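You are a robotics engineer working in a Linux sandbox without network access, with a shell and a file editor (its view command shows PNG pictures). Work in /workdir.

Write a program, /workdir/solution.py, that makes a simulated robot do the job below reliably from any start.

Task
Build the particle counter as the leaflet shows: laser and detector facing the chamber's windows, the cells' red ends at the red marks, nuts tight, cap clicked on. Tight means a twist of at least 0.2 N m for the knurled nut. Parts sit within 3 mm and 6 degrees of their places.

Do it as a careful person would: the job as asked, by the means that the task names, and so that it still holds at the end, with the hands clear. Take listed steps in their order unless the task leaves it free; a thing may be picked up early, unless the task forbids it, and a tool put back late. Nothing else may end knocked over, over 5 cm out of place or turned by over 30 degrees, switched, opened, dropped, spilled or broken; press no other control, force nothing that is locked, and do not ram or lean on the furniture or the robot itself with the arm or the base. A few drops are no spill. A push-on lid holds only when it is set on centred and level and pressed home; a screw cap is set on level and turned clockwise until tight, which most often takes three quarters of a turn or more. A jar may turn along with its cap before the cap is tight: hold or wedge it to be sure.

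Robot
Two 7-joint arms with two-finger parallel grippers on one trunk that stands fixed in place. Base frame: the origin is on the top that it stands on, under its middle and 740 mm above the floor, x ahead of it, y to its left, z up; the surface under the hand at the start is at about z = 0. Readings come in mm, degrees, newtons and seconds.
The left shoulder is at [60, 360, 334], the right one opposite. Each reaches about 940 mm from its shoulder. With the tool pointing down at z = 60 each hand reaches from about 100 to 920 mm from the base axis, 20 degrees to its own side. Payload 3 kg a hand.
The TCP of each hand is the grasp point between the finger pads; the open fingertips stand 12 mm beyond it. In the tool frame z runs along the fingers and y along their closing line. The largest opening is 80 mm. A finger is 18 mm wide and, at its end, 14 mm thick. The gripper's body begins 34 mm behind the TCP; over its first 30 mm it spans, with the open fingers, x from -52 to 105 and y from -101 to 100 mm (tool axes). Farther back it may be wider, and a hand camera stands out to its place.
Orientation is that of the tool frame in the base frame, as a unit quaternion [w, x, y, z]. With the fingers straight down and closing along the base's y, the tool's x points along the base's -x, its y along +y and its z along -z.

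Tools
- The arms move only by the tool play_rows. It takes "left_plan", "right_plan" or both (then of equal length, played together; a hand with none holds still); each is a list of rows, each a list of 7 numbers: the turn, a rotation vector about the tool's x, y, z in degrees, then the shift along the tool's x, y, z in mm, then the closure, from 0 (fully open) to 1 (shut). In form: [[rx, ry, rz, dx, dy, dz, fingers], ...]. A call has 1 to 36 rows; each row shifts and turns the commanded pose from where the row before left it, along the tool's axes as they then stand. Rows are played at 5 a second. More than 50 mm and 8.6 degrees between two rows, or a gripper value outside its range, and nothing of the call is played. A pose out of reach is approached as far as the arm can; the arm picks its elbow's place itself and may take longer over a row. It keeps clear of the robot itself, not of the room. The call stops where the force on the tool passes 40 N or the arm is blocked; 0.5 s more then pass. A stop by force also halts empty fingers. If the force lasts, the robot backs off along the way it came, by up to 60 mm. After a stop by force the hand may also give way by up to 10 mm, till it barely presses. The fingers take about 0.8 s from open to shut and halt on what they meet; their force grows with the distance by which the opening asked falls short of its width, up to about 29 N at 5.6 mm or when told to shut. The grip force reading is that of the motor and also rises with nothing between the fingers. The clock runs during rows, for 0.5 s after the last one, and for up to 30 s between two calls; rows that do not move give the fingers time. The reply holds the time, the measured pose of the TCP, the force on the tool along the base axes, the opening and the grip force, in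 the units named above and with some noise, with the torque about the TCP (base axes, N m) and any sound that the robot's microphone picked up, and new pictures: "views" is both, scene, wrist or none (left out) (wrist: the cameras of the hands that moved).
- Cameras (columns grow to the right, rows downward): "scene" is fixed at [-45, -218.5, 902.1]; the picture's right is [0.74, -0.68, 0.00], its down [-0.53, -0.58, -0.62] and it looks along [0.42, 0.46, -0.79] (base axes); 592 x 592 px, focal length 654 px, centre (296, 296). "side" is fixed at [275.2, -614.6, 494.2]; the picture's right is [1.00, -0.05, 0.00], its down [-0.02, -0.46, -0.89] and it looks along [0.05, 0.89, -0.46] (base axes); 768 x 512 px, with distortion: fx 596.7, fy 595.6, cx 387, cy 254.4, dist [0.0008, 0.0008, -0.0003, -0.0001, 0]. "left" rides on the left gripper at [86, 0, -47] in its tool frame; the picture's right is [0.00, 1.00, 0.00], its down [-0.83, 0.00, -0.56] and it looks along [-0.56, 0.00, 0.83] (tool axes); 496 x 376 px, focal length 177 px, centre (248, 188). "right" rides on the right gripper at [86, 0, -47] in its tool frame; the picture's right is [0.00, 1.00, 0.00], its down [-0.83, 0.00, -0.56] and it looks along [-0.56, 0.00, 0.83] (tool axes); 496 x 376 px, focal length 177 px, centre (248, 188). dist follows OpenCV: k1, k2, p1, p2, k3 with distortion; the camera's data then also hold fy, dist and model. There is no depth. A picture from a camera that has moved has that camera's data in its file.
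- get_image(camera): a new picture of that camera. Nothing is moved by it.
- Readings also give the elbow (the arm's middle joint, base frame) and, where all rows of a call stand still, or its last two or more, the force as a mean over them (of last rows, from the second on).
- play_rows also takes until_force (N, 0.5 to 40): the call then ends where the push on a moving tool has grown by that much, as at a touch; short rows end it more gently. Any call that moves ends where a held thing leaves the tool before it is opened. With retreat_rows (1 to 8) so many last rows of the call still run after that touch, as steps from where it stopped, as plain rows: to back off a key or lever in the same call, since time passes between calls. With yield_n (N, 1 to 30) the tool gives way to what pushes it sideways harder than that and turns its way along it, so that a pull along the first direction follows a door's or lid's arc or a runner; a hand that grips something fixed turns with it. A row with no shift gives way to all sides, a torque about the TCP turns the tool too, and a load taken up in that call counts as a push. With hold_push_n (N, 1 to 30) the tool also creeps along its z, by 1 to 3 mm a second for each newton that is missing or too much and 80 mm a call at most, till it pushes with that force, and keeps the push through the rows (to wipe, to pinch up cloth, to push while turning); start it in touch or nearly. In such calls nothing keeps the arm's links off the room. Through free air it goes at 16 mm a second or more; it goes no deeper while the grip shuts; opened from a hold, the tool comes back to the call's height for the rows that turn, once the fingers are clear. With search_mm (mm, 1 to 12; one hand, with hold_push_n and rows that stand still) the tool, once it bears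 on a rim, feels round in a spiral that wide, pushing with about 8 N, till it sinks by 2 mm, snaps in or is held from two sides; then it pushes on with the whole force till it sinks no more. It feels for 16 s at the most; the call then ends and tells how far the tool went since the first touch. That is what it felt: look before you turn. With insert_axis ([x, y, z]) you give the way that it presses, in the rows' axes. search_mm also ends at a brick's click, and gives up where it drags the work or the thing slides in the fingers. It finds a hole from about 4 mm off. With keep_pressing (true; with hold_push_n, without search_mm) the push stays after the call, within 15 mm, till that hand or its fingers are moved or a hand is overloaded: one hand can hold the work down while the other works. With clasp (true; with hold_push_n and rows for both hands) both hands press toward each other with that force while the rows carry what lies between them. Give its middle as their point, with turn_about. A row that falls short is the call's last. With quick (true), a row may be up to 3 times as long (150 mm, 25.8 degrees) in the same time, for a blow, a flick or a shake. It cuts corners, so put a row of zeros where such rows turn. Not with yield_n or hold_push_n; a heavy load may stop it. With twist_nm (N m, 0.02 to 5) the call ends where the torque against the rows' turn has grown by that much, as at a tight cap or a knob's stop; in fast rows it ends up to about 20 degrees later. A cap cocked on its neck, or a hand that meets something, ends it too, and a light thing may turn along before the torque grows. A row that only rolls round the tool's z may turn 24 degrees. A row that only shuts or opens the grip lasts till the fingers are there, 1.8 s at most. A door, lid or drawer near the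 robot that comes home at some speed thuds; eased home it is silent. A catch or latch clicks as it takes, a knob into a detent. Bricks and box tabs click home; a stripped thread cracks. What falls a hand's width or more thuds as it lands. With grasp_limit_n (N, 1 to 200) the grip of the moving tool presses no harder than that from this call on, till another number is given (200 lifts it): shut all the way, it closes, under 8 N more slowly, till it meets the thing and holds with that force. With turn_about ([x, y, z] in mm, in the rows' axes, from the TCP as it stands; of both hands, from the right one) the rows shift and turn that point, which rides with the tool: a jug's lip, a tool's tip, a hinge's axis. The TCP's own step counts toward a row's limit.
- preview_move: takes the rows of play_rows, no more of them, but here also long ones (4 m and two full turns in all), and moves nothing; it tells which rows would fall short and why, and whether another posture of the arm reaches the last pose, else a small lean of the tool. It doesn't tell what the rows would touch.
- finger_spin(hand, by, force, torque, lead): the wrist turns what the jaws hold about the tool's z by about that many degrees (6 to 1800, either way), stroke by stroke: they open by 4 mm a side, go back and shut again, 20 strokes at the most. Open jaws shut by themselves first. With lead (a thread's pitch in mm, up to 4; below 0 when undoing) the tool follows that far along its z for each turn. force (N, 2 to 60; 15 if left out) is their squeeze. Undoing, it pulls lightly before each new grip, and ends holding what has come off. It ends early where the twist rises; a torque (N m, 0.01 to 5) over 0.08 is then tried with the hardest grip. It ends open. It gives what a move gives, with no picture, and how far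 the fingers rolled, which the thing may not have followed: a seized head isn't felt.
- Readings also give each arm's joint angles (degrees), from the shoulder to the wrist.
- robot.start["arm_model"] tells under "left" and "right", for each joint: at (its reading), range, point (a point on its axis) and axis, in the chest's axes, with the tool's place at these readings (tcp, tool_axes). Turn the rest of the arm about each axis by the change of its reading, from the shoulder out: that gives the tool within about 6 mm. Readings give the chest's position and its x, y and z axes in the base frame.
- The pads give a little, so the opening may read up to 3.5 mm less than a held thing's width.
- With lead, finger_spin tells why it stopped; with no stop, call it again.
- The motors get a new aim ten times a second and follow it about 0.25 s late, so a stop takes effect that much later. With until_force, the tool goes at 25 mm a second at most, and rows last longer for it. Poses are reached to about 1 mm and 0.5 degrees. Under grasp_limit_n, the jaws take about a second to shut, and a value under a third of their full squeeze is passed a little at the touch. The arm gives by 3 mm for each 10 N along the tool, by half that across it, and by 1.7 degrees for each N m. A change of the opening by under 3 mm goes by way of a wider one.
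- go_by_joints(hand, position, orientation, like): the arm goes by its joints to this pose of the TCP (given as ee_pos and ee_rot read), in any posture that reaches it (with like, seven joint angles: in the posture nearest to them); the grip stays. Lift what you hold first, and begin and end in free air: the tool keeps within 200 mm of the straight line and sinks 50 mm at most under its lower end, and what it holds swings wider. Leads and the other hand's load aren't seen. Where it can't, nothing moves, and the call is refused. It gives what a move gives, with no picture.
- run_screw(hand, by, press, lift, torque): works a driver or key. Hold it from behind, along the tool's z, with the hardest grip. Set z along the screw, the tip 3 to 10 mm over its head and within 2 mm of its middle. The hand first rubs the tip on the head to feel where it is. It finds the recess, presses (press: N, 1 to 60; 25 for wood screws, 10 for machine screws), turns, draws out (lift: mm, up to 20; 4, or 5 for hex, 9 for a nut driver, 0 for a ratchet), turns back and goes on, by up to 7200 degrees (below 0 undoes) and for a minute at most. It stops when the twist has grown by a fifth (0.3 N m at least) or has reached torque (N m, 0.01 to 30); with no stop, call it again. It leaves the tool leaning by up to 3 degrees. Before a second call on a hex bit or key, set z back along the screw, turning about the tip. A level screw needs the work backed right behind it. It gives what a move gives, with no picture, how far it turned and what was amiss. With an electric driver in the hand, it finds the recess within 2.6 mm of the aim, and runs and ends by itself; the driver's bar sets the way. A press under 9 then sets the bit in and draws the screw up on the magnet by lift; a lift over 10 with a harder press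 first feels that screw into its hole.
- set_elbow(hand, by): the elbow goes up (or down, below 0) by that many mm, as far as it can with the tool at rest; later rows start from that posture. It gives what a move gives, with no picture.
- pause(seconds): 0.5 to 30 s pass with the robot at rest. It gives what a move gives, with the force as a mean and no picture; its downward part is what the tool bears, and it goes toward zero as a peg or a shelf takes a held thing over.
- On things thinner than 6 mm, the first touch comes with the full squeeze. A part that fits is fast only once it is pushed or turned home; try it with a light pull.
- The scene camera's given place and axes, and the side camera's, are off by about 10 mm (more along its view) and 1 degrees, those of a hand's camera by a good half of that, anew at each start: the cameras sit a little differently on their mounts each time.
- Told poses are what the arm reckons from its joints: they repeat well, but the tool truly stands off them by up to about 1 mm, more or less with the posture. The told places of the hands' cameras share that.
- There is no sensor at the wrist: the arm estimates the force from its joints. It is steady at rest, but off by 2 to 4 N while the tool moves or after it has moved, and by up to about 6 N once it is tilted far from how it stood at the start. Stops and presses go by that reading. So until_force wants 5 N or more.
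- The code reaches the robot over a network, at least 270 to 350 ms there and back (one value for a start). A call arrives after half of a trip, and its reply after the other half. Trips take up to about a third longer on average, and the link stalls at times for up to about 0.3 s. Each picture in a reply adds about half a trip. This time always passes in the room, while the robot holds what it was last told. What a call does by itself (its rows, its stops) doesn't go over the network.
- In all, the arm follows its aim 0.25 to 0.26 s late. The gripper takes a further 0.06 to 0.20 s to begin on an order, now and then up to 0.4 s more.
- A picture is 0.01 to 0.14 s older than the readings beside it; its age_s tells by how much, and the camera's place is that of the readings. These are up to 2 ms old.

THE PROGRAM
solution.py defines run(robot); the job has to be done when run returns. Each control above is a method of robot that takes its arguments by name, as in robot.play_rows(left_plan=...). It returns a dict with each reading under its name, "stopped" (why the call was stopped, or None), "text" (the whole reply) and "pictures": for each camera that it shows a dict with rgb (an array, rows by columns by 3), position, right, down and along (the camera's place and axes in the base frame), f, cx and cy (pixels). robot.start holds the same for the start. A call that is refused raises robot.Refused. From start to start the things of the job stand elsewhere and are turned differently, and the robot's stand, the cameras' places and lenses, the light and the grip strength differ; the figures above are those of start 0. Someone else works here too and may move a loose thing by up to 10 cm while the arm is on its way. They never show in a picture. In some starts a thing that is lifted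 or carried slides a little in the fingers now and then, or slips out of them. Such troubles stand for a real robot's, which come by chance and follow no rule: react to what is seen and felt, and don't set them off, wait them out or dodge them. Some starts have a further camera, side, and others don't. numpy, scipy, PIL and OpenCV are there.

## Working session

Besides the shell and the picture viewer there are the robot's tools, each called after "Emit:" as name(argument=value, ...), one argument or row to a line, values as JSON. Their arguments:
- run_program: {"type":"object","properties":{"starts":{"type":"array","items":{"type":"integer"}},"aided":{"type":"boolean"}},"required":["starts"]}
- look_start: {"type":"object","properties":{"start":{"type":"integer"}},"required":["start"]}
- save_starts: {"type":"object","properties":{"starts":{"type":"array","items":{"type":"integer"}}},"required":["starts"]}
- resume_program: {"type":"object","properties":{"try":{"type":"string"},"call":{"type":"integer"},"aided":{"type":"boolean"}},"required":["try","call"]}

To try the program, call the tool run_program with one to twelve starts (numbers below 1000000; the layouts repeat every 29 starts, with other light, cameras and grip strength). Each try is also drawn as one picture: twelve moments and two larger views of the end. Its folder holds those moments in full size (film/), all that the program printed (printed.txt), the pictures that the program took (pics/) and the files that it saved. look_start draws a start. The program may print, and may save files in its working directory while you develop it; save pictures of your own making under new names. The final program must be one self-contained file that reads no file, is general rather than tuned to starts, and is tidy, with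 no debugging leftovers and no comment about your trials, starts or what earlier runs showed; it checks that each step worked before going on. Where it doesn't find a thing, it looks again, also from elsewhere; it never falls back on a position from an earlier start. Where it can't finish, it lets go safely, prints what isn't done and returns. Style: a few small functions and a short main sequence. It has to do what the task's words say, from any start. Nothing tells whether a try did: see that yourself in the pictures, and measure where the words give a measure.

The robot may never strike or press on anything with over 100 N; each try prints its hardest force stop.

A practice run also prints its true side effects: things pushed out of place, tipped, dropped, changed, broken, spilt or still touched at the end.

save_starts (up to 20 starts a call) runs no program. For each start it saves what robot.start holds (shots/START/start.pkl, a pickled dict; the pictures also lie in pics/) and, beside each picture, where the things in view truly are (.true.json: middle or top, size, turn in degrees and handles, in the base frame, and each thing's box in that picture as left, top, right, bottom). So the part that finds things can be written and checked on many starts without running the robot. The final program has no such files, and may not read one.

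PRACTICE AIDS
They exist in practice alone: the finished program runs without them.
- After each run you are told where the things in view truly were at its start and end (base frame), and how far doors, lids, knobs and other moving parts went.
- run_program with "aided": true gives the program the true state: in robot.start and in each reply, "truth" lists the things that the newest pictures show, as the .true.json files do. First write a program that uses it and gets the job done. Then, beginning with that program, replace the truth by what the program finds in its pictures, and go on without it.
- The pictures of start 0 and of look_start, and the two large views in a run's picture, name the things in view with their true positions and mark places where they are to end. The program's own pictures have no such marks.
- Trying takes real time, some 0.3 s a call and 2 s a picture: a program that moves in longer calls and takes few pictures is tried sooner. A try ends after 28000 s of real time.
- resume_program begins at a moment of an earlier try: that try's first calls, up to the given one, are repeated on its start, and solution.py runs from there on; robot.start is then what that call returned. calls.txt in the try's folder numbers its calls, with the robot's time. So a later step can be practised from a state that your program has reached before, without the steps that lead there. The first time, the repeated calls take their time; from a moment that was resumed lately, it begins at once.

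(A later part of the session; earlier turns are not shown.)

```bash
cd /workdir && ls && wc -l src/*.py && cat mk.sh && ls dev
```

```text
__pycache__
dev
mk.sh
pics
runs
shots
solution.py
src
start0
v
   90 src/a_geo.py
   33 src/b00_colours.py
  141 src/b05_shapes.py
  115 src/b1_kit.py
  150 src/c0_view.py
  211 src/c1_find.py
  177 src/d_arm.py
  152 src/e_plan.py
  111 src/f0_grip.py
  162 src/g0_survey.py
  262 src/h_do.py
   69 src/i_nuts.py
   19 src/k_run.py
 1692 total
#!/bin/sh
cd /workdir; cat src/[a-k]*.py "$@" > solution.py; python -m py_compile solution.py && wc -l solution.py
C9.pkl
D
D20.pkl
D24.pkl
D28.pkl
D3.pkl
D8.pkl
D9.pkl
E1.pkl
E10.pkl
E10_things.pkl
E13.pkl
E13_things.pkl
E17.pkl
E17_things.pkl
E1_things.pkl
E28.pkl
E28_things.pkl
E3.pkl
E3_things.pkl
E8.pkl
E8_things.pkl
F
G
L
S13.pkl
S13_cal.pkl
S19.pkl
S19_cal.pkl
ba.py
cal.pkl
chk.py
cols.pkl
crop.py
cv.py
geo.py
gold.py
kin.py
lib.py
lib0.py
logger.py
m_parts.py
m_plate.py
main1.py
main2.py
main3.py
main_close.py
main_data.py
main_survey.py
mkdata.py
mos.py
off.py
ortho.py
plate9.pkl
refine.py
selfcol.pkl
selfcol2.pkl
sheet.py
show.py
sub.py
t1.py
t10.py
t11.py
t12.py
t13.py
t14.py
t15.py
t16.py
t17.py
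t18.py
t19.py
t2.py
t20.py
t21.py
t22.py
t23.py
t24.py
t25.py
t26.py
t27.py
t28.py
t29.py
t3.py
t30.py
t4.py
t5.py
t6.py
t7.py
t8.py
t9.py
t_cal.py
tints.pkl
tr.py
v026.py
```

```bash
cd /workdir && cat src/a_geo.py src/b00_colours.py src/b05_shapes.py src/b1_kit.py
```

```text
"""Builds the particle counter of the leaflet.

Every thing is described by a few convex solids. The hand cameras find a thing by its colours and
fix its pose by its edges; grips and arm postures are chosen by their clearance from all that was seen.
Lengths are in mm, angles in degrees, poses are 4 x 4 matrices in the robot's base frame.
"""
import collections
import contextlib
import copy
import functools
import itertools

import cv2
import numpy as np
from scipy import ndimage
from scipy.spatial import cKDTree
from scipy.spatial.transform import Rotation
from scipy.special import ndtr


class Trouble(Exception):
    """A step did not work."""


class NoWay(Trouble):
    """An arm cannot get to a pose."""


class Lost(Trouble):
    """A part is not where it was thought to be."""


# ---------------------------------------------------------------- poses

X, Y, Z = 0, 1, 2


def turn(axis, degrees):
    """Turn about a coordinate axis; an array of angles gives an array of poses."""
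    angle = np.radians(np.asarray(degrees, float))
    i, j = (axis + 1) % 3, (axis + 2) % 3
    pose = np.zeros(angle.shape + (4, 4))
    pose[..., axis, axis] = pose[..., 3, 3] = 1
    pose[..., i, i] = pose[..., j, j] = np.cos(angle)
    pose[..., j, i], pose[..., i, j] = np.sin(angle), -np.sin(angle)
    return pose


def shift(x=0.0, y=0.0, z=0.0):
    pose = np.eye(4)
    pose[:3, 3] = x, y, z
    return pose


def motion(step):
    """Pose from a shift and a rotation vector."""
    pose = shift(*step[:3])
    pose[:3, :3] = cv2.Rodrigues(np.radians(np.asarray(step[3:6], float)))[0]
    return pose


def step_of(pose):
    return np.r_[pose[:3, 3], Rotation.from_matrix(pose[:3, :3]).as_rotvec(degrees=True)]


def nudged(pose, step):
    """The pose, shifted along the outer axes and turned about its own origin."""
    return shift(*pose[:3, 3]) @ motion(step) @ shift(*-pose[:3, 3]) @ pose


def gap(a, b):
    """Distance and angle between two poses."""
    step = step_of(inv(a) @ b)
    return norm(step[:3]), norm(step[3:])


def apply(pose, points):
    return points @ pose[:3, :3].T + pose[:3, 3]


def norm(vectors):
    return np.linalg.norm(vectors, axis=-1)


def unit(vectors):
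    return vectors / np.maximum(norm(vectors), 1e-9)[..., None]


inv = np.linalg.inv
DOWN = turn(Y, 180)
# ---------------------------------------------------------------- colours
# A tint is (red against blue, green against both, brightness against the table's), in logarithms.
# Each material has a usual tint, a spread of its saturation and a spread of its brightness.

COLOURS = {
    "wood": (0.36, 0.045, 0, 0.05, 0.13), "grey": (0, 0, 0.1, 0.04, 0.16), "white": (0.07, 0.008, 0.08, 0.07, 0.17),
    "dark": (0.15, 0.015, -0.55, 0.18, 0.16), "red": (0.75, -0.33, -0.22, 0.25, 0.2),
    "orange": (0.95, 0.07, -0.15, 0.25, 0.17), "gold": (0.8, 0.2, -0.15, 0.2, 0.18),
    "yellow": (0.75, 0.3, -0.1, 0.25, 0.18), "green": (-0.1, 0.4, -0.25, 0.17, 0.2),
    "teal": (-0.55, 0.31, -0.18, 0.22, 0.17), "blue": (-0.5, -0.07, -0.25, 0.2, 0.17),
    "purple": (-0.12, -0.33, -0.25, 0.13, 0.17), "bore": (0.15, 0.015, -0.55, 0.18, 0.16),
    "metal": (0.1, 0.008, 0.03, 0.11, 0.17), "any": (0, 0, 0, 1, 1),
}
COLOUR_NAMES = list(COLOURS)
WOOD, GREY, DARK, BORE, METAL, ANY = map(COLOUR_NAMES.index, ("wood", "grey", "dark", "bore", "metal", "any"))
TINTS, SATURATION_SPREAD, BRIGHTNESS_SPREAD = np.split(np.float32(list(COLOURS.values())), [3, 4], 1)
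HUES = np.float32(unit(TINTS[:, :2] + (1e-3, 1e-4)))
SPREADS = np.c_[SATURATION_SPREAD, 0.02 + 0.09 * norm(TINTS[:, :2] - (0.2, 0)), BRIGHTNESS_SPREAD].astype(np.float32)
SPREADS[COLOUR_NAMES.index("green"), 1] = 0.13


def tint(rgb):
    return np.log(rgb + 6) @ np.float32([[0.7, -0.4, 0.15], [0, 0.8, 0.15], [-0.7, -0.4, 0.15]])


def strangeness(tints, colours):
    """Minus the log likelihood that the materials show these tints."""
    a, b, light = np.moveaxis(tints - TINTS[colours], -1, 0)
    (cos, sin), spread = np.moveaxis(HUES[colours], -1, 0), np.moveaxis(SPREADS[colours], -1, 0)
    distance = ((a * cos + b * sin) / spread[0]) ** 2 + ((b * cos - a * sin) / spread[1]) ** 2 + (light / spread[2]) ** 2
    return 3.5 * np.log1p(distance / 4) + np.log(SPREADS.prod(1) / 1e-3)[colours]


# ---------------------------------------------------------------- shapes

FACETS = 24


def block(colour, x, y, z):
    """A box; each extent is a range, or a width about zero."""
    (x0, x1), (y0, y1) = (e if np.ndim(e) else (-e / 2, e / 2) for e in (x, y))
    return np.array([[(x0, y0, h), (x1, y0, h), (x1, y1, h), (x0, y1, h)] for h in z], float), colour


def rod(colour, width, z):
    """A round bar along z; two widths make a cone."""
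    angle = np.arange(FACETS) * 2 * np.pi / FACETS
    return np.array([np.c_[np.cos(angle) * w / 2, np.sin(angle) * w / 2, np.full(FACETS, h)]
                     for w, h in zip(np.resize(width, 2), z)]), colour


def placed(pose, *solids):
    return [(apply(pose, rings), colour) for rings, colour in solids]


def wall(colour, length, inner, z, thickness=2.5, bevel=2.2):
    """A wall along x whose inner face, at y = inner, leans back toward the top."""
    rings, _ = block(colour, length, (inner, inner + thickness), z)
    rings[1, :2, Y] += bevel
    return rings, colour


def socket(colour, x, y, z, thickness=2.5, bevel=2.2):
    """Four walls round an opening."""
    return [solid for k, (a, b) in enumerate([(x, y), (y, x)] * 2)
            for solid in placed(turn(Z, 90 * k), wall(colour, a + 2 * thickness, b / 2, z, thickness, bevel))]


class Shape:
    """Convex solids, with their planes and with points along their edges and on their skin."""

    def __init__(self, solids, spacing=1.5, symmetries=np.eye(4)[None], clues=()):
        self.symmetries = symmetries
        planes, edges, patches = [], [], []
        for number, ((low, high), _) in enumerate(solids):
            low2, high2 = np.roll(low, -1, 0), np.roll(high, -1, 0)
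            sides = unit(np.cross(low2 - low, high - low))
            up = np.tile(unit(high.mean(0) - low.mean(0)), (len(low), 1))
            normals, anchors = np.vstack([sides, -up[0], up[0]]), np.vstack([low, low[0], high[0]])
            planes.append(np.resize(np.c_[normals, -(normals * anchors).sum(1)], (FACETS + 2, 4)))
            edges += [np.stack(e, 1) for e in ((low, low2, sides, -up), (high, high2, sides, up),
                                               (low, high, sides, np.roll(sides, 1, 0)))]
            for a, b, c, normal in ((low, low2, high, sides), (high, low2, high2, sides),
                                    (low, low2, 0 * low + low.mean(0), -up), (high, high2, 0 * low + high.mean(0), up)):
                patches.append(np.c_[a, b, c, normal, np.full(len(low), number)])
        self.planes = np.array(planes)
        self.colours = np.array([COLOUR_NAMES.index(colour) for _, colour in solids])
        self.balls = np.array([[*r.mean((0, 1)), norm(r - r.mean((0, 1))).max()] for r, _ in solids])
        self.corners = np.vstack([rings.reshape(-1, 3) for rings, _ in solids])
        self.starts = np.cumsum([rings.size // 3 for rings, _ in solids])[:-1]
        self.middle = (self.corners.min(0) + self.corners.max(0)) / 2
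        self.radius = norm(self.corners - self.middle).max()
        self.sample_edges(np.vstack(edges), spacing)
        self.sample_skin(np.vstack(patches), spacing)
        self.clues = [(COLOUR_NAMES[np.bincount(self.skin_colours).argmax()], self.middle, self.radius), *clues]

    def sample_edges(self, edges, spacing):
        counts = (norm(edges[:, 1] - edges[:, 0]) / spacing).round().astype(int)
        start, end, *faces = np.repeat(edges, counts, 0).transpose(1, 0, 2)
        share = np.concatenate([(np.arange(n) + 0.5) / n for n in counts if n])
        points = start + (end - start) * share[:, None]
        free = self.depth_of(points) < 0.05
        self.edge_points, self.edge_ways = points[free], unit(end - start)[free]
        self.edge_faces = np.array(faces)[:, free]

    def sample_skin(self, patches, spacing):
        """Spreads points over the skin, in an order that brings those of rare colours early."""
        random, (a, b, c, normals) = np.random.default_rng(0), np.split(patches[:, :12], 4, 1)
        area = np.cumsum(norm(np.cross(b - a, c - a)) / 2)
        k = np.searchsorted(area, np.arange(0, area[-1], spacing ** 2 / 2))
        points = (np.stack([a[k], b[k], c[k]], 1) * random.dirichlet((1, 1, 1), len(k))[..., None]).sum(1)
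        free = self.depth_of(points + 0.02 * normals[k]) < 0
        points, normals, colours = points[free], normals[k][free], self.colours[patches[k, 12].astype(int)][free]
        order = np.argsort(random.random(len(points)) * np.sqrt(np.bincount(colours))[colours])[:2000]
        self.skin, self.skin_normals, self.skin_colours = points[order], normals[order], colours[order]
        self.points = np.vstack([self.edge_points, points[::8]])

    def nearest(self, pose, like):
        """Of the poses that look like the first, the one that is turned most like the second."""
        return pose @ self.symmetries[(self.symmetries[:, :3, :3] * (inv(pose) @ like)[:3, :3]).sum((1, 2)).argmax()]

    def angle_between(self, a, b):
        """The least turn that makes one pose look like the other."""
        return gap(self.nearest(a, b), b)[1]

    def resting(self, pose, level):
        """The pose, lowered or raised till the shape touches that level."""
        return shift(z=level - apply(pose, self.corners)[:, Z].min()) @ pose

    def depth_of(self, points):
        """How deep the points lie inside."""
        return np.max([-(points @ p[:, :3].T + p[:, 3]).max(1) for p in self.planes], 0)

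    def hits(self, origin, rays):
        """Ray numbers, distances, solids and normals of all meetings with the unit rays."""
        offsets = self.balls[:, :3] - origin
        ray, solid = np.nonzero((offsets ** 2).sum(1) - (rays @ offsets.T) ** 2 < self.balls[:, 3] ** 2)
        slope = np.einsum("npk,nk->np", self.planes[solid, :, :3], rays[ray])
        reach = -(self.planes @ np.r_[origin, 1])[solid] / np.where(slope == 0, 1e-12, slope)
        entries = np.where(slope < 0, reach, -1e9)
        entry = entries.max(1)
        met = (entry > 0) & (entry < np.where(slope >= 0, reach, 1e9).min(1))
        return ray[met], entry[met], solid[met], self.planes[solid, entries.argmax(1), :3][met]


class Thing:
    """A shape at a pose; its score tells how well the pictures bore that out."""

    def __init__(self, shape, pose):
        self.shape, self.pose, self.score = shape, pose, 1.0

    @property
    def middle(self):
        return apply(self.pose, self.shape.middle)


def cast(things, origin, rays):
    """Distance, owner, colour and normal of what each ray meets first; owner -1 is the table."""
    with np.errstate(divide="ignore"):
        depth = np.where(rays[:, Z] < 0, -origin[Z] / rays[:, Z], 1e5)
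    owner, colour, normal = np.full(len(rays), -1), np.full(len(rays), WOOD), np.tile([0, 0, 1.0], (len(rays), 1))
    for number, thing in enumerate(things):
        offset, turned = thing.middle - origin, thing.pose[:3, :3]
        near = np.flatnonzero(offset @ offset - (rays @ offset) ** 2 < thing.shape.radius ** 2)
        if len(near):
            ray, distance, solid, facing = thing.shape.hits((origin - thing.pose[:3, 3]) @ turned, rays[near] @ turned)
            order = np.argsort(-distance)
            order = order[distance[order] < depth[near[ray[order]]]]
            k = near[ray[order]]
            depth[k], owner[k] = distance[order], number
            colour[k], normal[k] = thing.shape.colours[solid[order]], facing[order] @ turned.T
    return depth, owner, colour, normal


# ---------------------------------------------------------------- the kit
# The base plate's axes are about the robot's: x away from it, y to its left. Each part is
# described as it sits in the finished counter, with its origin under its middle.

DECK = 8
SEATS = {
    "chamber": (49, -11, DECK), "laser": (49, 118, DECK),
    "white lens": (49, 34, DECK), "red lens": (49, 56, DECK), "blue lens": (49, 78, DECK),
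    "green lens": (49, -112, DECK), "purple lens": (49, -82, DECK), "yellow lens": (49, -56, DECK),
    "sleeve": (49, -11, 42.5), "jet": (49, -11, 51.2), "cap": (49, -11, 81.5),
    "cell 1": (-26, 107, DECK), "cell 2": (-62, 107, DECK),
    "spacer 1": (-44, -52, DECK), "spacer 2": (-44, -128, DECK),
    "capsule": (-44, -2, DECK), "pump": (-44, 40, DECK), "board": (-44, -90, 22),
    "nut 1": (-44, -52, 30), "nut 2": (-44, -128, 30),
}
THREAD = 6.4
RACK_PLACES = {colour + " lens": shift(0, 67.5 - 27 * k, 10)
               for k, colour in enumerate(["yellow", "blue", "green", "red", "purple", "white"])}
ALONG_Y = turn(X, -90)


def mark(colour, width, z):
    """A round spot or hole on a level face."""
    return rod(colour, width, (z, z + 0.1))


def cell_holder(colour, floor):
    end = [wall(colour, 24.5, 33.5, (floor, 21)), *placed(turn(Z, 90), wall(colour, (19, 36), 9.7, (floor, 21))),
           *placed(turn(Z, -90), wall(colour, (-36, -19), 9.7, (floor, 21)))]
    return end + placed(turn(Z, 180), *end)


def base_plate():
    def at(name, *solids):
        return placed(shift(*SEATS[name][:2]), *solids)

    solids = [block("grey", 167.6, 299.5, (0, DECK))]
    for name, x, y, top in [("laser", 27, 37.3, 17.8), ("chamber", 45, 45, 17.8), ("pump", 45, 25, 16.5),
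                            *[(lens, 35.2, 9.2, 20.2) for lens in RACK_PLACES]]:
        solids += at(name, *socket("dark", x, y, (DECK, top)))
    solids += at("capsule", rod("dark", 21.5, (DECK, 19.5)), mark("any", 11, 19.5))
    for k in "12":
        solids += at("cell " + k, *cell_holder("dark", DECK), block("red", 24.5, (-37.3, -36), (DECK, 22.3)))
        solids += at("spacer " + k, rod("metal", 5.8, (DECK, 35)))
    return solids + [block("metal", 24, y, (0, 3)) for y in ((150, 174), (-174, -150))]


def lens(colour):
    solids = [block(colour, 34, 8, (0, 42))]
    if colour != "green":
        return solids + placed(shift(z=24) @ ALONG_Y, rod("any", 21, (-4.1, 4.1)))
    return solids + [block("any", 12, 8, (42, 42.1)),
                     *placed(shift(z=24) @ ALONG_Y, rod("gold", 15.7, (4, 4.1)), rod("dark", 9.8, (4.1, 4.2)))]


def leaning(solid, top):
    """The block, with its top face moved to that range of x."""
    solid[0][1, :, X] = *top, *top[::-1]
    return solid


def leaflet(colour):
    return [leaning(block(colour, (0, 185), 420, (0, 268)), (137, 141))]


SLAB, PLATE, LEAFLET = Shape(base_plate()[:1], 4), Shape(base_plate(), 3), Shape(leaflet("white"), 5)
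BENCH_END, BENCH_BACK = 548, 400
NEXT_KIT = Shape([block("any", (-150, -30), (-655, -532), (0, 115)), block("any", (-150, 50), (-900, -690), (0, 110)),
                  *placed(shift(160, -825), *leaflet("any"))], 8)
ARM_FOOT = Shape([block("any", (-150, 35), 184, (0, 26)), rod("any", (150, 120), (0, 140)), block("any", (-130, 0), 130, (0, 110)),
                  rod("any", 120, (140, 390)), *placed(shift(y=-35), rod("any", 116, (200, 390)))], 6)
POST = Shape([rod("any", 98, (0, 60)), rod("any", 50, (60, 90)), block("any", (-60, 58), 54, (85, 110)),
              leaning(block("any", (-35, 25), 60, (110, 900)), (-200, -110))], 5)
STAND = Shape([block("white", 38, 100, (0, 22)), *placed(shift(y=25), mark("any", 11, 22)),
               *placed(shift(y=-25), mark("any", 11, 22))], 3)
TRAY = Shape([block("white", 72, 90, (2, 7)), block("white", 50, 70, (0, 2)), *placed(shift(18), *cell_holder("white", 7)),
              *placed(shift(-18), *cell_holder("white", 7))], 3)
EMPTY_RACK = [block("white", 56, 170, (2, 10)), block("white", 40, 150, (0, 2))] + [
    solid for place in RACK_PLACES.values()
    for solid in placed(shift(y=place[Y, 3]), *socket("white", 35.2, 9.2, (10, 21)))]
RACK = Shape(EMPTY_RACK, 3)
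FULL_RACK = Shape(EMPTY_RACK[:2] + [solid for name, place in RACK_PLACES.items()
                                    for solid in placed(place, *lens(name.split()[0]))], 3,
                  clues=[(colour, RACK_PLACES[colour + " lens"][:3, 3] + (0, 0, 36), 20) for colour in ("blue", "green", "red")])
ROUND, HALF = turn(Z, np.arange(360)), turn(Z, [0, 180])
SYMMETRIES = {"sleeve": ROUND, "jet": ROUND, "cap": ROUND, "capsule": ROUND, "nut": ROUND, "chamber": HALF,
              "spacer": np.vstack([ROUND, shift(z=14) @ turn(X, 180) @ ROUND]),
              "cell": shift(z=9) @ turn(Y, np.arange(360)) @ shift(z=-9),
              **{name: HALF for name in RACK_PLACES if name != "green lens"}}
CLUES = {"jet": [("bore", (0, 0, 40), 4.5)], "capsule": [("teal", (0, 0, 53), 7)]}
SHAPES = {name: Shape(solids, 1.5, SYMMETRIES.get(name, HALF[:1]), CLUES.get(name, ())) for name, solids in {
    "chamber": [block("dark", 44, 44, (0, 46)), block("red", 4.4, (11, 22), (46, 46.1)),
                block("red", 4.4, (-22, -11), (46, 46.1)),
                *placed(shift(z=24) @ ALONG_Y, rod("gold", 18, (-22.2, 22.2)), rod("dark", 11.5, (-22.3, 22.3)))],
    "laser": [block("gold", 25.6, 35.6, (0, 36)), *placed(shift(z=24) @ ALONG_Y, rod("dark", 13, (-26, -17.8)))],
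    **{name: lens(name.split()[0]) for name in RACK_PLACES},
    "sleeve": [rod("gold", 17.4, (0, 11.5)), rod("gold", 26, (11.5, 22.8)), mark("dark", 8.8, 22.8)],
    "jet": [rod("metal", 7, (0, 13.5)), rod("metal", 15.6, (13.5, 25.3)), rod("metal", 7.9, (25.3, 38)),
            rod("metal", (7.9, 5.5), (38, 40)), mark("bore", 4.2, 40)],
    "cap": [rod("orange", 13.8, (0, 14))],
    "cell": placed(shift(z=9) @ ALONG_Y, rod("red", 17.8, (-32, -21)), rod("teal", 17.8, (-21, 32)),
                   mark("metal", 14, 32)),
    "spacer": [rod("dark", 14.8, (0, 14))],
    "capsule": [rod("teal", 8, (0, 12)), rod("teal", 25, (12, 17.3)), rod("white", 24.3, (17.3, 43.7)),
                rod("white", (24.3, 5.6), (43.7, 49)), rod("teal", 5.6, (49, 55))],
    "pump": [block("blue", 43.7, 23.7, (0, 25.8)), *placed(shift(9.2), rod("metal", 20.8, (25.8, 43.8))),
             *placed(shift(-13.8, 6), rod("metal", 4, (25.8, 34))), *placed(shift(-13.8, -6), rod("metal", 4, (25.8, 34)))],
    "board": [block("green", 53.6, 101, (0, 1.5)), block("dark", (-1.7, 19.7), 33.8, (1.5, 11.8)),
              block("metal", (0.3, 17.7), 29.9, (11.8, 11.9)), block("any", (-21, -9), (4, 16), (1.5, 3)),
              block("metal", (-23, -17), (-19, -5), (1.5, 6.5)), block("any", (-12, -6), (-20, 0), (1.5, 2.5)),
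              *placed(shift(y=38), mark("wood", 6.8, 1.5)), *placed(shift(y=-38), mark("wood", 6.8, 1.5))],
    "nut": [rod("red", 16.2, (0, 6)), rod("red", 26.7, (6, 14.1)), mark("dark", 6, 14.1)],
}.items()}
```

```bash
cd /workdir && cat src/c0_view.py src/c1_find.py
```

```text
# ---------------------------------------------------------------- pictures

class View:
    """A picture of a hand camera, with its colours referred to the table's wood."""

    def __init__(self, arm, picture):
        self.arm, self.told = arm, camera_pose(picture)
        self.focal, self.centre = picture["f"], np.array([picture["cx"], picture["cy"]]) - 0.5
        self.rgb = cv2.GaussianBlur(np.float32(picture["rgb"]), (0, 0), 0.5)
        self.size = np.array(self.rgb.shape[1::-1])
        self.tool, self.opening = arm.pose, arm.opening
        self.tints = against_wood(tint(self.rgb))

    @property
    def pose(self):
        return shift(*self.arm.told_offset) @ self.told @ self.arm.correction

    def foreign(self):
        """How badly some unknown thing would explain each pixel."""
        return np.min([strangeness(self.tints, colour) for colour in range(ANY)], 0).clip(None, 4) + 3

    def dots(self):
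        """How far each pixel is (1) or is not (-1) darker than its surroundings in all directions."""
        light, cross = np.ascontiguousarray(self.tints[..., 2]), np.eye(9, dtype=np.uint8)
        lines = [np.ones((1, 11), np.uint8), np.ones((11, 1), np.uint8), cross, cross[::-1]]
        darker = np.min([cv2.morphologyEx(light, cv2.MORPH_CLOSE, line) for line in lines], 0) - light
        return 4 * np.sqrt(darker.clip(0, 0.25)) - 1

    def pixels(self, points, pose=None):
        pose = self.pose if pose is None else pose
        seen = (points - pose[:3, 3]) @ pose[:3, :3]
        return seen[..., :2] / np.maximum(seen[..., 2:], 1e-3) * self.focal + self.centre

    def rays(self, pixels):
        return unit(np.c_[(pixels - self.centre) / self.focal, np.ones(len(pixels))]) @ self.pose[:3, :3].T

    def inside(self, pixels, margin=2):
        return ((pixels > margin) & (pixels < self.size - 1 - margin)).all(-1)

    def hand(self):
        return Thing(hand_shape(round(self.opening)), self.pose @ inv(self.arm.mount))

    def cast(self, things, pixels):
        return cast([*things, self.hand()], self.pose[:3, 3], self.rays(pixels))

    def expect(self, things):
        """Notes for each pixel how tall the known thing in it is, and how badly that thing explains its tint."""
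        self.colours, self.tops = np.full(self.size[::-1], WOOD, np.uint8), np.zeros(self.size[::-1], np.float32)
        solids, pose = [], self.pose
        for thing in [*things, self.hand()]:
            points = apply(thing.pose, thing.shape.corners)
            ahead = (points - pose[:3, 3]) @ pose[:3, Z]
            table = np.c_[self.pixels(points).clip(-3000, 3000), points[:, Z], ahead]
            solids += zip(np.split(table, thing.shape.starts), thing.shape.colours)
        for table, colour in sorted(solids, key=lambda solid: solid[0][:, 2].max()):
            if table[:, 3].max() > 0:
                hull = cv2.convexHull(np.int32(table[:, :2] * 16))
                cv2.fillConvexPoly(self.colours, hull, int(colour), shift=4)
                cv2.fillConvexPoly(self.tops, hull, 999 if colour == ANY and np.ptp(table[:, 2]) > 25
                                   else table[:, 2].max(), shift=4)
        self.unexplained = np.minimum(strangeness(self.tints, self.colours), self.foreign)

    def evidence(self, points, colours):
        """How far the picture speaks for (1) or against (-1) these colours at the points; and which of them show."""
        pixels = self.pixels(points)
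        column, row = np.moveaxis(np.int32(pixels.clip(0, self.size - 1) + 0.5), -1, 0)
        shows = self.inside(pixels) & (self.tops[row, column] < points[..., Z] + 8) & (colours != ANY)
        evidence = np.tanh((self.unexplained[row, column] - strangeness(self.tints[row, column], colours)) / 2)
        evidence = np.where((colours == METAL) & (self.colours[row, column] == GREY), evidence.clip(0, 1), evidence)
        return np.where(colours == BORE, self.dots[row, column], evidence), shows

    def outline(self, thing, others):
        """The thing's edge points that show, their pixels, their normals and the change of tint across them."""
        shape, eye = thing.shape, apply(inv(thing.pose), self.pose[:3, 3])
        facing = (shape.edge_faces * (eye - shape.edge_points)).sum(-1) > 0
        sharp = (shape.edge_faces[0] * shape.edge_faces[1]).sum(-1) < 0.8
        pixels = self.pixels(apply(thing.pose, shape.edge_points))
        k = np.flatnonzero(((facing[0] != facing[1]) | facing[0] & sharp) & self.inside(pixels, 4))
        way = self.pixels(apply(thing.pose, shape.edge_points[k] + 0.1 * shape.edge_ways[k])) - pixels[k]
        normals = unit(way)[:, ::-1] * (1, -1)
        sides = np.vstack([pixels[k] - 0.4 * normals, pixels[k] + 0.4 * normals])
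        depth, owner, colour, face = (a.reshape(2, len(k), *a.shape[1:]) for a in self.cast([thing, *others], sides))
        distance = norm(eye - shape.edge_points[k])
        covered = ((depth < distance * 0.975) & (owner != 0)).any(0) | (depth < distance * 0.975).all(0)
        plain = (colour[0] == colour[1]) & (((face[0] * face[1]).sum(-1) > 0.8) | (colour[0] == DARK))
        shows = (owner == 0).any(0) & ~covered & ~plain & (colour != ANY).any(0)
        change = (TINTS[colour[1]] - TINTS[colour[0]]) * (colour < METAL).all(0)[:, None]
        return shape.edge_points[k][shows], pixels[k][shows], normals[shows], change[shows]

    def match(self, thing, others, reach):
        """For each edge point that shows: the point, its normal, where the picture has that edge, and how surely."""
        points, pixels, normals, change = self.outline(thing, others)
        steps = np.arange(-reach - 2, reach + 2.1, 0.5)
        line = pixels[:, None] + steps[:, None] * normals[:, None]
        along = 0.7 * normals[:, None, ::-1] * (1, -1)
        rgb, tints = (sample(image, line + along) + sample(image, line - along) for image in (self.rgb, self.tints))
        slope = norm(rgb[:, 5:-1] - rgb[:, 1:-5]) + norm(rgb[:, 4:-2] - rgb[:, 2:-4])
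        before, here, after = slope[:, :-2], slope[:, 1:-1], slope[:, 2:]
        seen = (tints[:, 7:-1] - tints[:, 1:-7]) / 2
        wanted = np.maximum(norm(change), 1e-6)[:, None]
        trust = np.where(wanted > 0.2, (seen * change[:, None]).sum(-1) / wanted / np.minimum(0.7 * wanted, 0.4),
                         np.minimum(norm(seen) / 0.25, 0.6)).clip(0, 1)
        trust *= (here >= before) & (here > after)
        best = np.arange(len(points)), (trust * np.sqrt(here) * np.exp(-(steps[4:-4] / reach) ** 2)).argmax(1)
        fine = (0.25 * (before - after) / np.minimum(before + after - 2 * here, -1e-6))[best].clip(-0.25, 0.25)
        return points, normals, pixels + (steps[4:-4][best[1]] + fine)[:, None] * normals, trust[best]


def against_wood(tints):
    """Takes the camera's colour cast and the broad shadows out, going by the table's wood."""
    coarse, wood = tints[::4, ::4], TINTS[WOOD, :2]
    for spread in (0.1, 0.06, 0.04, 0.04):
        weights = np.exp(-(norm(coarse[..., :2] - wood) / spread) ** 2 / 2) * (coarse[..., 0] > 0.18) + 1e-9
        wood = np.average(coarse[..., :2], (0, 1), weights)
    usual = np.average(coarse[..., 2], None, weights)
    near = [cv2.GaussianBlur(np.float32(image), (0, 0), 9) for image in (weights * (coarse[..., 2] - usual), weights)]
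    tints[..., 2] -= usual + cv2.resize(near[0] / (near[1] + 0.1), tints.shape[1::-1])
    tints[..., :2] -= wood - TINTS[WOOD, :2]
    return tints


def sample(image, pixels):
    """The image between its pixels, for a table of pixels."""
    if not pixels.size:
        return np.zeros(pixels.shape[:-1] + image.shape[2:])
    return cv2.remap(image, np.float32(pixels), None, cv2.INTER_LINEAR, borderMode=cv2.BORDER_REPLICATE)


@functools.lru_cache(None)
def hand_shape(opening):
    """What the hand may hide from its own camera."""
    return Shape([block("any", *zip(low, high)) for low, high in hand_boxes(opening)[:7] + [(-1,) * 3, (1,) * 3]], 20)


def settle(misses, start, spread, rounds=4):
    """Robust least squares: the values, held near zero by their spreads, that make the weighted misses small."""
    values = np.array(start, float)
    for _ in range(rounds):
        miss, weight = misses(values)
        if weight[weight > 0.1].sum() < 3:
            break
        slopes = np.transpose([(misses(values + step)[0] - miss) / 0.01 for step in 0.01 * np.eye(len(values))])
        weight = weight / (1 + (miss / max(0.3, 1.2 * np.median(np.abs(miss[weight > 0.1])))) ** 2)
        stiffness = slopes.T * weight @ slopes + np.diag(1 / np.square(spread))
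        values -= np.linalg.solve(stiffness, slopes.T * weight @ miss + values / np.square(spread))
    return values


# ---------------------------------------------------------------- finding things

LEVEL = (5, 5, 0, 0, 0, 10)


def calibrate(arm, views, plate_pose):
    """Finds how the camera truly sits on the hand, from views of the base plate; gives the plate's pose."""
    values = np.zeros(12)

    def placing(values):
        return motion(values[:6]), nudged(plate_pose, values[6:])

    def misses(values):
        correction, pose = placing(values)
        return joined((view.pixels(apply(pose, points), view.pose @ inv(arm.correction) @ correction), *found)
                      for view, (points, *found) in matches)

    for shape, reach in [(SLAB, 24), (SLAB, 16), (SLAB, 8), (SLAB, 4), (PLATE, 4), (PLATE, 2.5), (PLATE, 1.5)]:
        arm.correction, pose = placing(values)
        matches = [(view, view.match(Thing(shape, pose), [], reach)) for view in views]
        values = settle(misses, values, [6, 6, 12, 0.6, 0.6, 0.6, 30, 30, 0.3, 0.005, 0.005, 1])
    arm.correction, pose = placing(values)
    return pose


def joined(matches):
    """Misses across the edges, and their weights, from (pixels, normals, found pixels, trust) of several views."""
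    pixels, normals, found, trust = map(np.concatenate, zip(*matches))
    return ((pixels - found) * normals).sum(1), trust


def find_plate(views):
    """The grey slab with wood all round it."""
    x, y = np.meshgrid(np.arange(100, 700, 4.0), np.arange(-600, 800, 4.0))
    grey = seen = 0
    for view in views:
        pixels = view.pixels(np.stack([x, y, 0 * x + DECK], -1))
        shows = view.inside(pixels) & (pixels[..., 1] < 0.75 * view.size[1])
        grey, seen = grey + shows * (norm(sample(view.tints, pixels)[..., :2]) < 0.18), seen + shows
    grey = (grey + 0.005) / (seen + 0.01)
    inner, outer = ndimage.uniform_filter(grey, (75, 42)), ndimage.uniform_filter(grey, (87, 54))
    score = inner - (outer * 87 * 54 - inner * 75 * 42) / (87 * 54 - 75 * 42)
    k = np.argmax(score)
    return shift(x.flat[k], y.flat[k]), score.flat[k]


def fit(views, thing, others, spread, reaches=(4, 2.5, 1.5), axes=np.eye(4)):
    """Moves the thing till its edges lie on those of the pictures; spread says how freely, along and about the axes."""
    pivot = shift(*thing.middle - axes[:3, 3]) @ axes
    start, values = inv(pivot) @ thing.pose, np.zeros(6)

    def misses(values):
        pose = pivot @ motion(values) @ start
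        return joined((view.pixels(apply(pose, points)), *found) for view, (points, *found) in matches)

    for reach in reaches if views else ():
        matches = [(view, view.match(thing, others, reach)) for view in views]
        values = settle(misses, values, np.maximum(spread, 1e-3), 3)
        thing.pose = pivot @ motion(values) @ start


def support(views, thing, others):
    """How well the pictures bear the thing out in its colours and its edges, from 0 to 1."""
    colour, edges = [np.zeros(10)], [np.zeros(10)]
    for view in views:
        points = apply(thing.pose, thing.shape.skin[:300])
        depth, owner, colours, _ = view.cast([thing, *others], view.pixels(points))
        evidence, shows = view.evidence(points, colours)
        colour.append(evidence[shows & (owner == 0) & (depth > norm(points - view.pose[:3, 3]) - 1)])
        points, normals, found, trust = view.match(thing, others, 1.5)
        miss = ((view.pixels(apply(thing.pose, points)) - found) * normals).sum(1)
        edges.append(trust * np.exp(-miss ** 2))
    thing.support = np.concatenate(colour).mean(), np.concatenate(edges).mean()
    return 0.3 * np.concatenate(colour).mean() + 0.7 * np.concatenate(edges).mean()


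def likeness(views, shape, poses, count=120):
    """A quick measure of how well the colours of the pictures suit the shape, for many poses."""
    turned = poses[:, :3, :3].transpose(0, 2, 1)
    points, normals = shape.skin[:count] @ turned + poses[:, None, :3, 3], shape.skin_normals[:count] @ turned
    total = weights = np.zeros(len(poses))
    for view in views:
        evidence, shows = view.evidence(points, shape.skin_colours[:count])
        weight = shows * (normals * unit(view.pose[:3, 3] - points)).sum(-1).clip(0, 1)
        total, weights = total + (weight * evidence).sum(1), weights + weight.sum(1)
    return total / (weights + 10)


@functools.lru_cache(None)
def rests(shape, any_side):
    """The ways in which the shape can lie on the table, with its middle over the origin."""
    poses = []
    for side in [np.eye(4), *turn(X, [90, -90, 180]), *turn(Y, [90, -90])][:6 if any_side else 1]:
        for pose in turn(Z, np.arange(0, 360, 30 if shape.radius < 80 else 10)) @ shape.resting(side @ shift(*-shape.middle), 0):
            if all(shape.angle_between(pose, other) > 9 for other in poses):
                poses.append(pose)
    return np.array(poses)


def spots(views, colour, size, heights, area, count):
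    """The places in the area where a patch of that colour and size shows best from all sides."""
    step = min(3.0, size / 3)
    x, y = np.meshgrid(*(np.arange(low, high, step) for low, high in area))
    best = -np.inf
    for height in heights:
        total = seen = 0
        for view in views:
            evidence, shows = view.evidence(np.stack([x, y, 0 * x + height], -1), colour)
            weight = shows / (np.hypot(x - view.pose[X, 3], y - view.pose[Y, 3]) ** 2 + view.pose[Z, 3] ** 2)
            total, seen = total + evidence * weight, seen + weight
        core, around = (ndimage.gaussian_filter((total - 3e-6) / (seen + 6e-6), size / step / k) for k in (8, 1.5))
        best = np.maximum(best, core - around.clip(-0.3, 1))
    peaks = np.flatnonzero((best == ndimage.maximum_filter(best, int((size + 9) / step))) & (best > -0.2))
    return [(x.flat[k], y.flat[k]) for k in peaks[np.argsort(-best.flat[peaks])][:count]]


def climb(views, shape, poses, loose=False):
    """Lets the poses wander toward better likeness, dropping the worst; gives the rest with their scores."""
    random, stride = np.random.default_rng(0), min(2 + shape.radius / 6, 7)
    for scale in (1, 0.8, 0.6, 0.4, 0.3, 0.2, 0.15):
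        steps = random.normal(size=(len(poses), max(4, 120 // len(poses)), 6)) * scale
        steps *= (stride, stride, 3 * loose, 10 * loose, 10 * loose, min(15, 500 / shape.radius))
        steps[:, 0] = 0
        middles = poses @ np.r_[shape.middle, 1]
        tries = turn(X, steps[..., 3]) @ turn(Y, steps[..., 4]) @ turn(Z, steps[..., 5]) @ poses[:, None]
        tries[..., :3, 3] += (middles[:, None] - tries @ np.r_[shape.middle, 1])[..., :3] + steps[..., :3]
        scores = likeness(views, shape, tries.reshape(-1, 4, 4)).reshape(len(poses), -1)
        keep = np.argsort(-scores.max(1))[:max(4, len(poses) * 3 // 5)]
        poses, scores = tries[keep, scores.argmax(1)[keep]], scores.max(1)[keep]
    return list(zip(scores, poses))


def closest(views, point, count=6):
    """The nearest views in which the point is not hidden."""
    return sorted((view for view in views if view.evidence(np.asarray(point) + (0, 0, 15), WOOD)[1]),
                  key=lambda view: norm(view.pose[:3, 3] - point))[:count]


def overlap(thing, others):
    """How deep the thing reaches into the others."""
    points = apply(thing.pose, thing.shape.skin[:60])
    return max([other.shape.depth_of(apply(inv(other.pose), points)).max() for other in others
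                if norm(other.middle - thing.middle) < other.shape.radius + thing.shape.radius], default=-99)


def fitted(views, shape, pose, others, spread=LEVEL):
    """A thing that is fitted to the pictures from that pose on, with its score."""
    thing = Thing(shape, pose)
    fit(views, thing, others, spread)
    thing.score = support(views, thing, others) - 0.02 * np.clip(overlap(thing, others) - 1, 0, 12)
    return thing


def best_of(things):
    """The best supported thing; the more upright, the likelier."""
    return max(things, key=lambda thing: thing.score + 0.04 * thing.pose[Z, Z], default=None)


def polish(views, thing, others):
    """Tries whether the thing faces another way, or leans on something."""
    shape, pivot = thing.shape, shift(*apply(thing.pose, thing.shape.middle * (0, 0, 1)))
    turned = [pose for pose in pivot @ turn(Z, [90, 180, 270]) @ inv(pivot) @ thing.pose
              if shape.angle_between(pose, thing.pose) > 30]
    tries = [fitted(views, shape, pose, others) for pose in [thing.pose, *turned]]
    thing = max(tries, key=lambda thing: thing.score + 0.02 * (thing is tries[0]))
    if len(views) < 2 or shape not in SHAPES.values():
        return thing
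    starts = [thing.pose, climb(views, shape, thing.pose[None], loose=True)[0][1]]
    leaning = best_of(fitted(views, shape, pose, others, (5, 5, 5, 10, 10, 10)) for pose in starts)
    differs = abs(leaning.middle[Z] - thing.middle[Z]) > 2 or norm(leaning.pose[Z, :3] - thing.pose[Z, :3]) > 0.12
    return leaning if differs and leaning.score > thing.score + 0.04 else thing


def search(views, shape, others, area, any_side=True):
    """The likeliest places of the shape in the area, the best first; the views must expect the others."""
    things = []
    for number, (colour, point, size) in enumerate(shape.clues):
        ways = rests(shape, any_side and not number)
        clues = ways @ np.r_[point, 1]
        heights = {round(height / 4) * 4 + level for height in clues[:, Z] for level in (0, DECK)}
        for x, y in spots(views, COLOUR_NAMES.index(colour), size, heights, area, 4):
            near = closest(views, (x, y, 15))
            starts = np.array([shift(x - clue[X], y - clue[Y], level) @ way
                               for level in sorted({0, level_at(others, x, y)}) for way, clue in zip(ways, clues)])
            guesses = [pose for _, pose in climb(near, shape, starts)]
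            poses = guesses[:1] + [pose for pose in guesses[1:] if pose[Z, Z] > 0.9 > guesses[0][Z, Z]][:1]
            things.append(best_of(fitted(near, shape, pose, others) for pose in poses + [*starts[-1:]] * (len(ways) == 1)))
    things.sort(key=lambda thing: -thing.score)
    return [polish(closest(views, thing.middle), thing, others) for thing in things[:1]] + things[1:]


def level_at(things, x, y):
    """The height of the base plate or the tray, if one of them is at that place."""
    for thing in things:
        if thing.shape in (PLATE, TRAY):
            offset = np.abs(apply(inv(thing.pose), np.array([x, y, 0]))[:2])
            if (offset < thing.shape.corners[:8, :2].max(0) + 3).all():
                return thing.shape.corners[:8, Z].max()
    return 0


def find_leaflet(views, plate, others):
    """The white wedge behind the base plate."""
    for view in views:
        view.expect(others)
    found = []
    for x in range(110, 191, 16):
        poses = np.array([plate.pose @ shift(x, y) @ turn(Z, yaw) for y in range(-110, 111, 10) for yaw in (-6, 0, 6)])
        found.append(Thing(LEAFLET, poses[likeness(views, LEAFLET, poses, 2000).argmax()]))
        fit(views, found[-1], others, (10, 20, 0, 0, 0, 3), (10, 6, 4, 2))
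    return max(found, key=lambda thing: support(views, thing, others))
```

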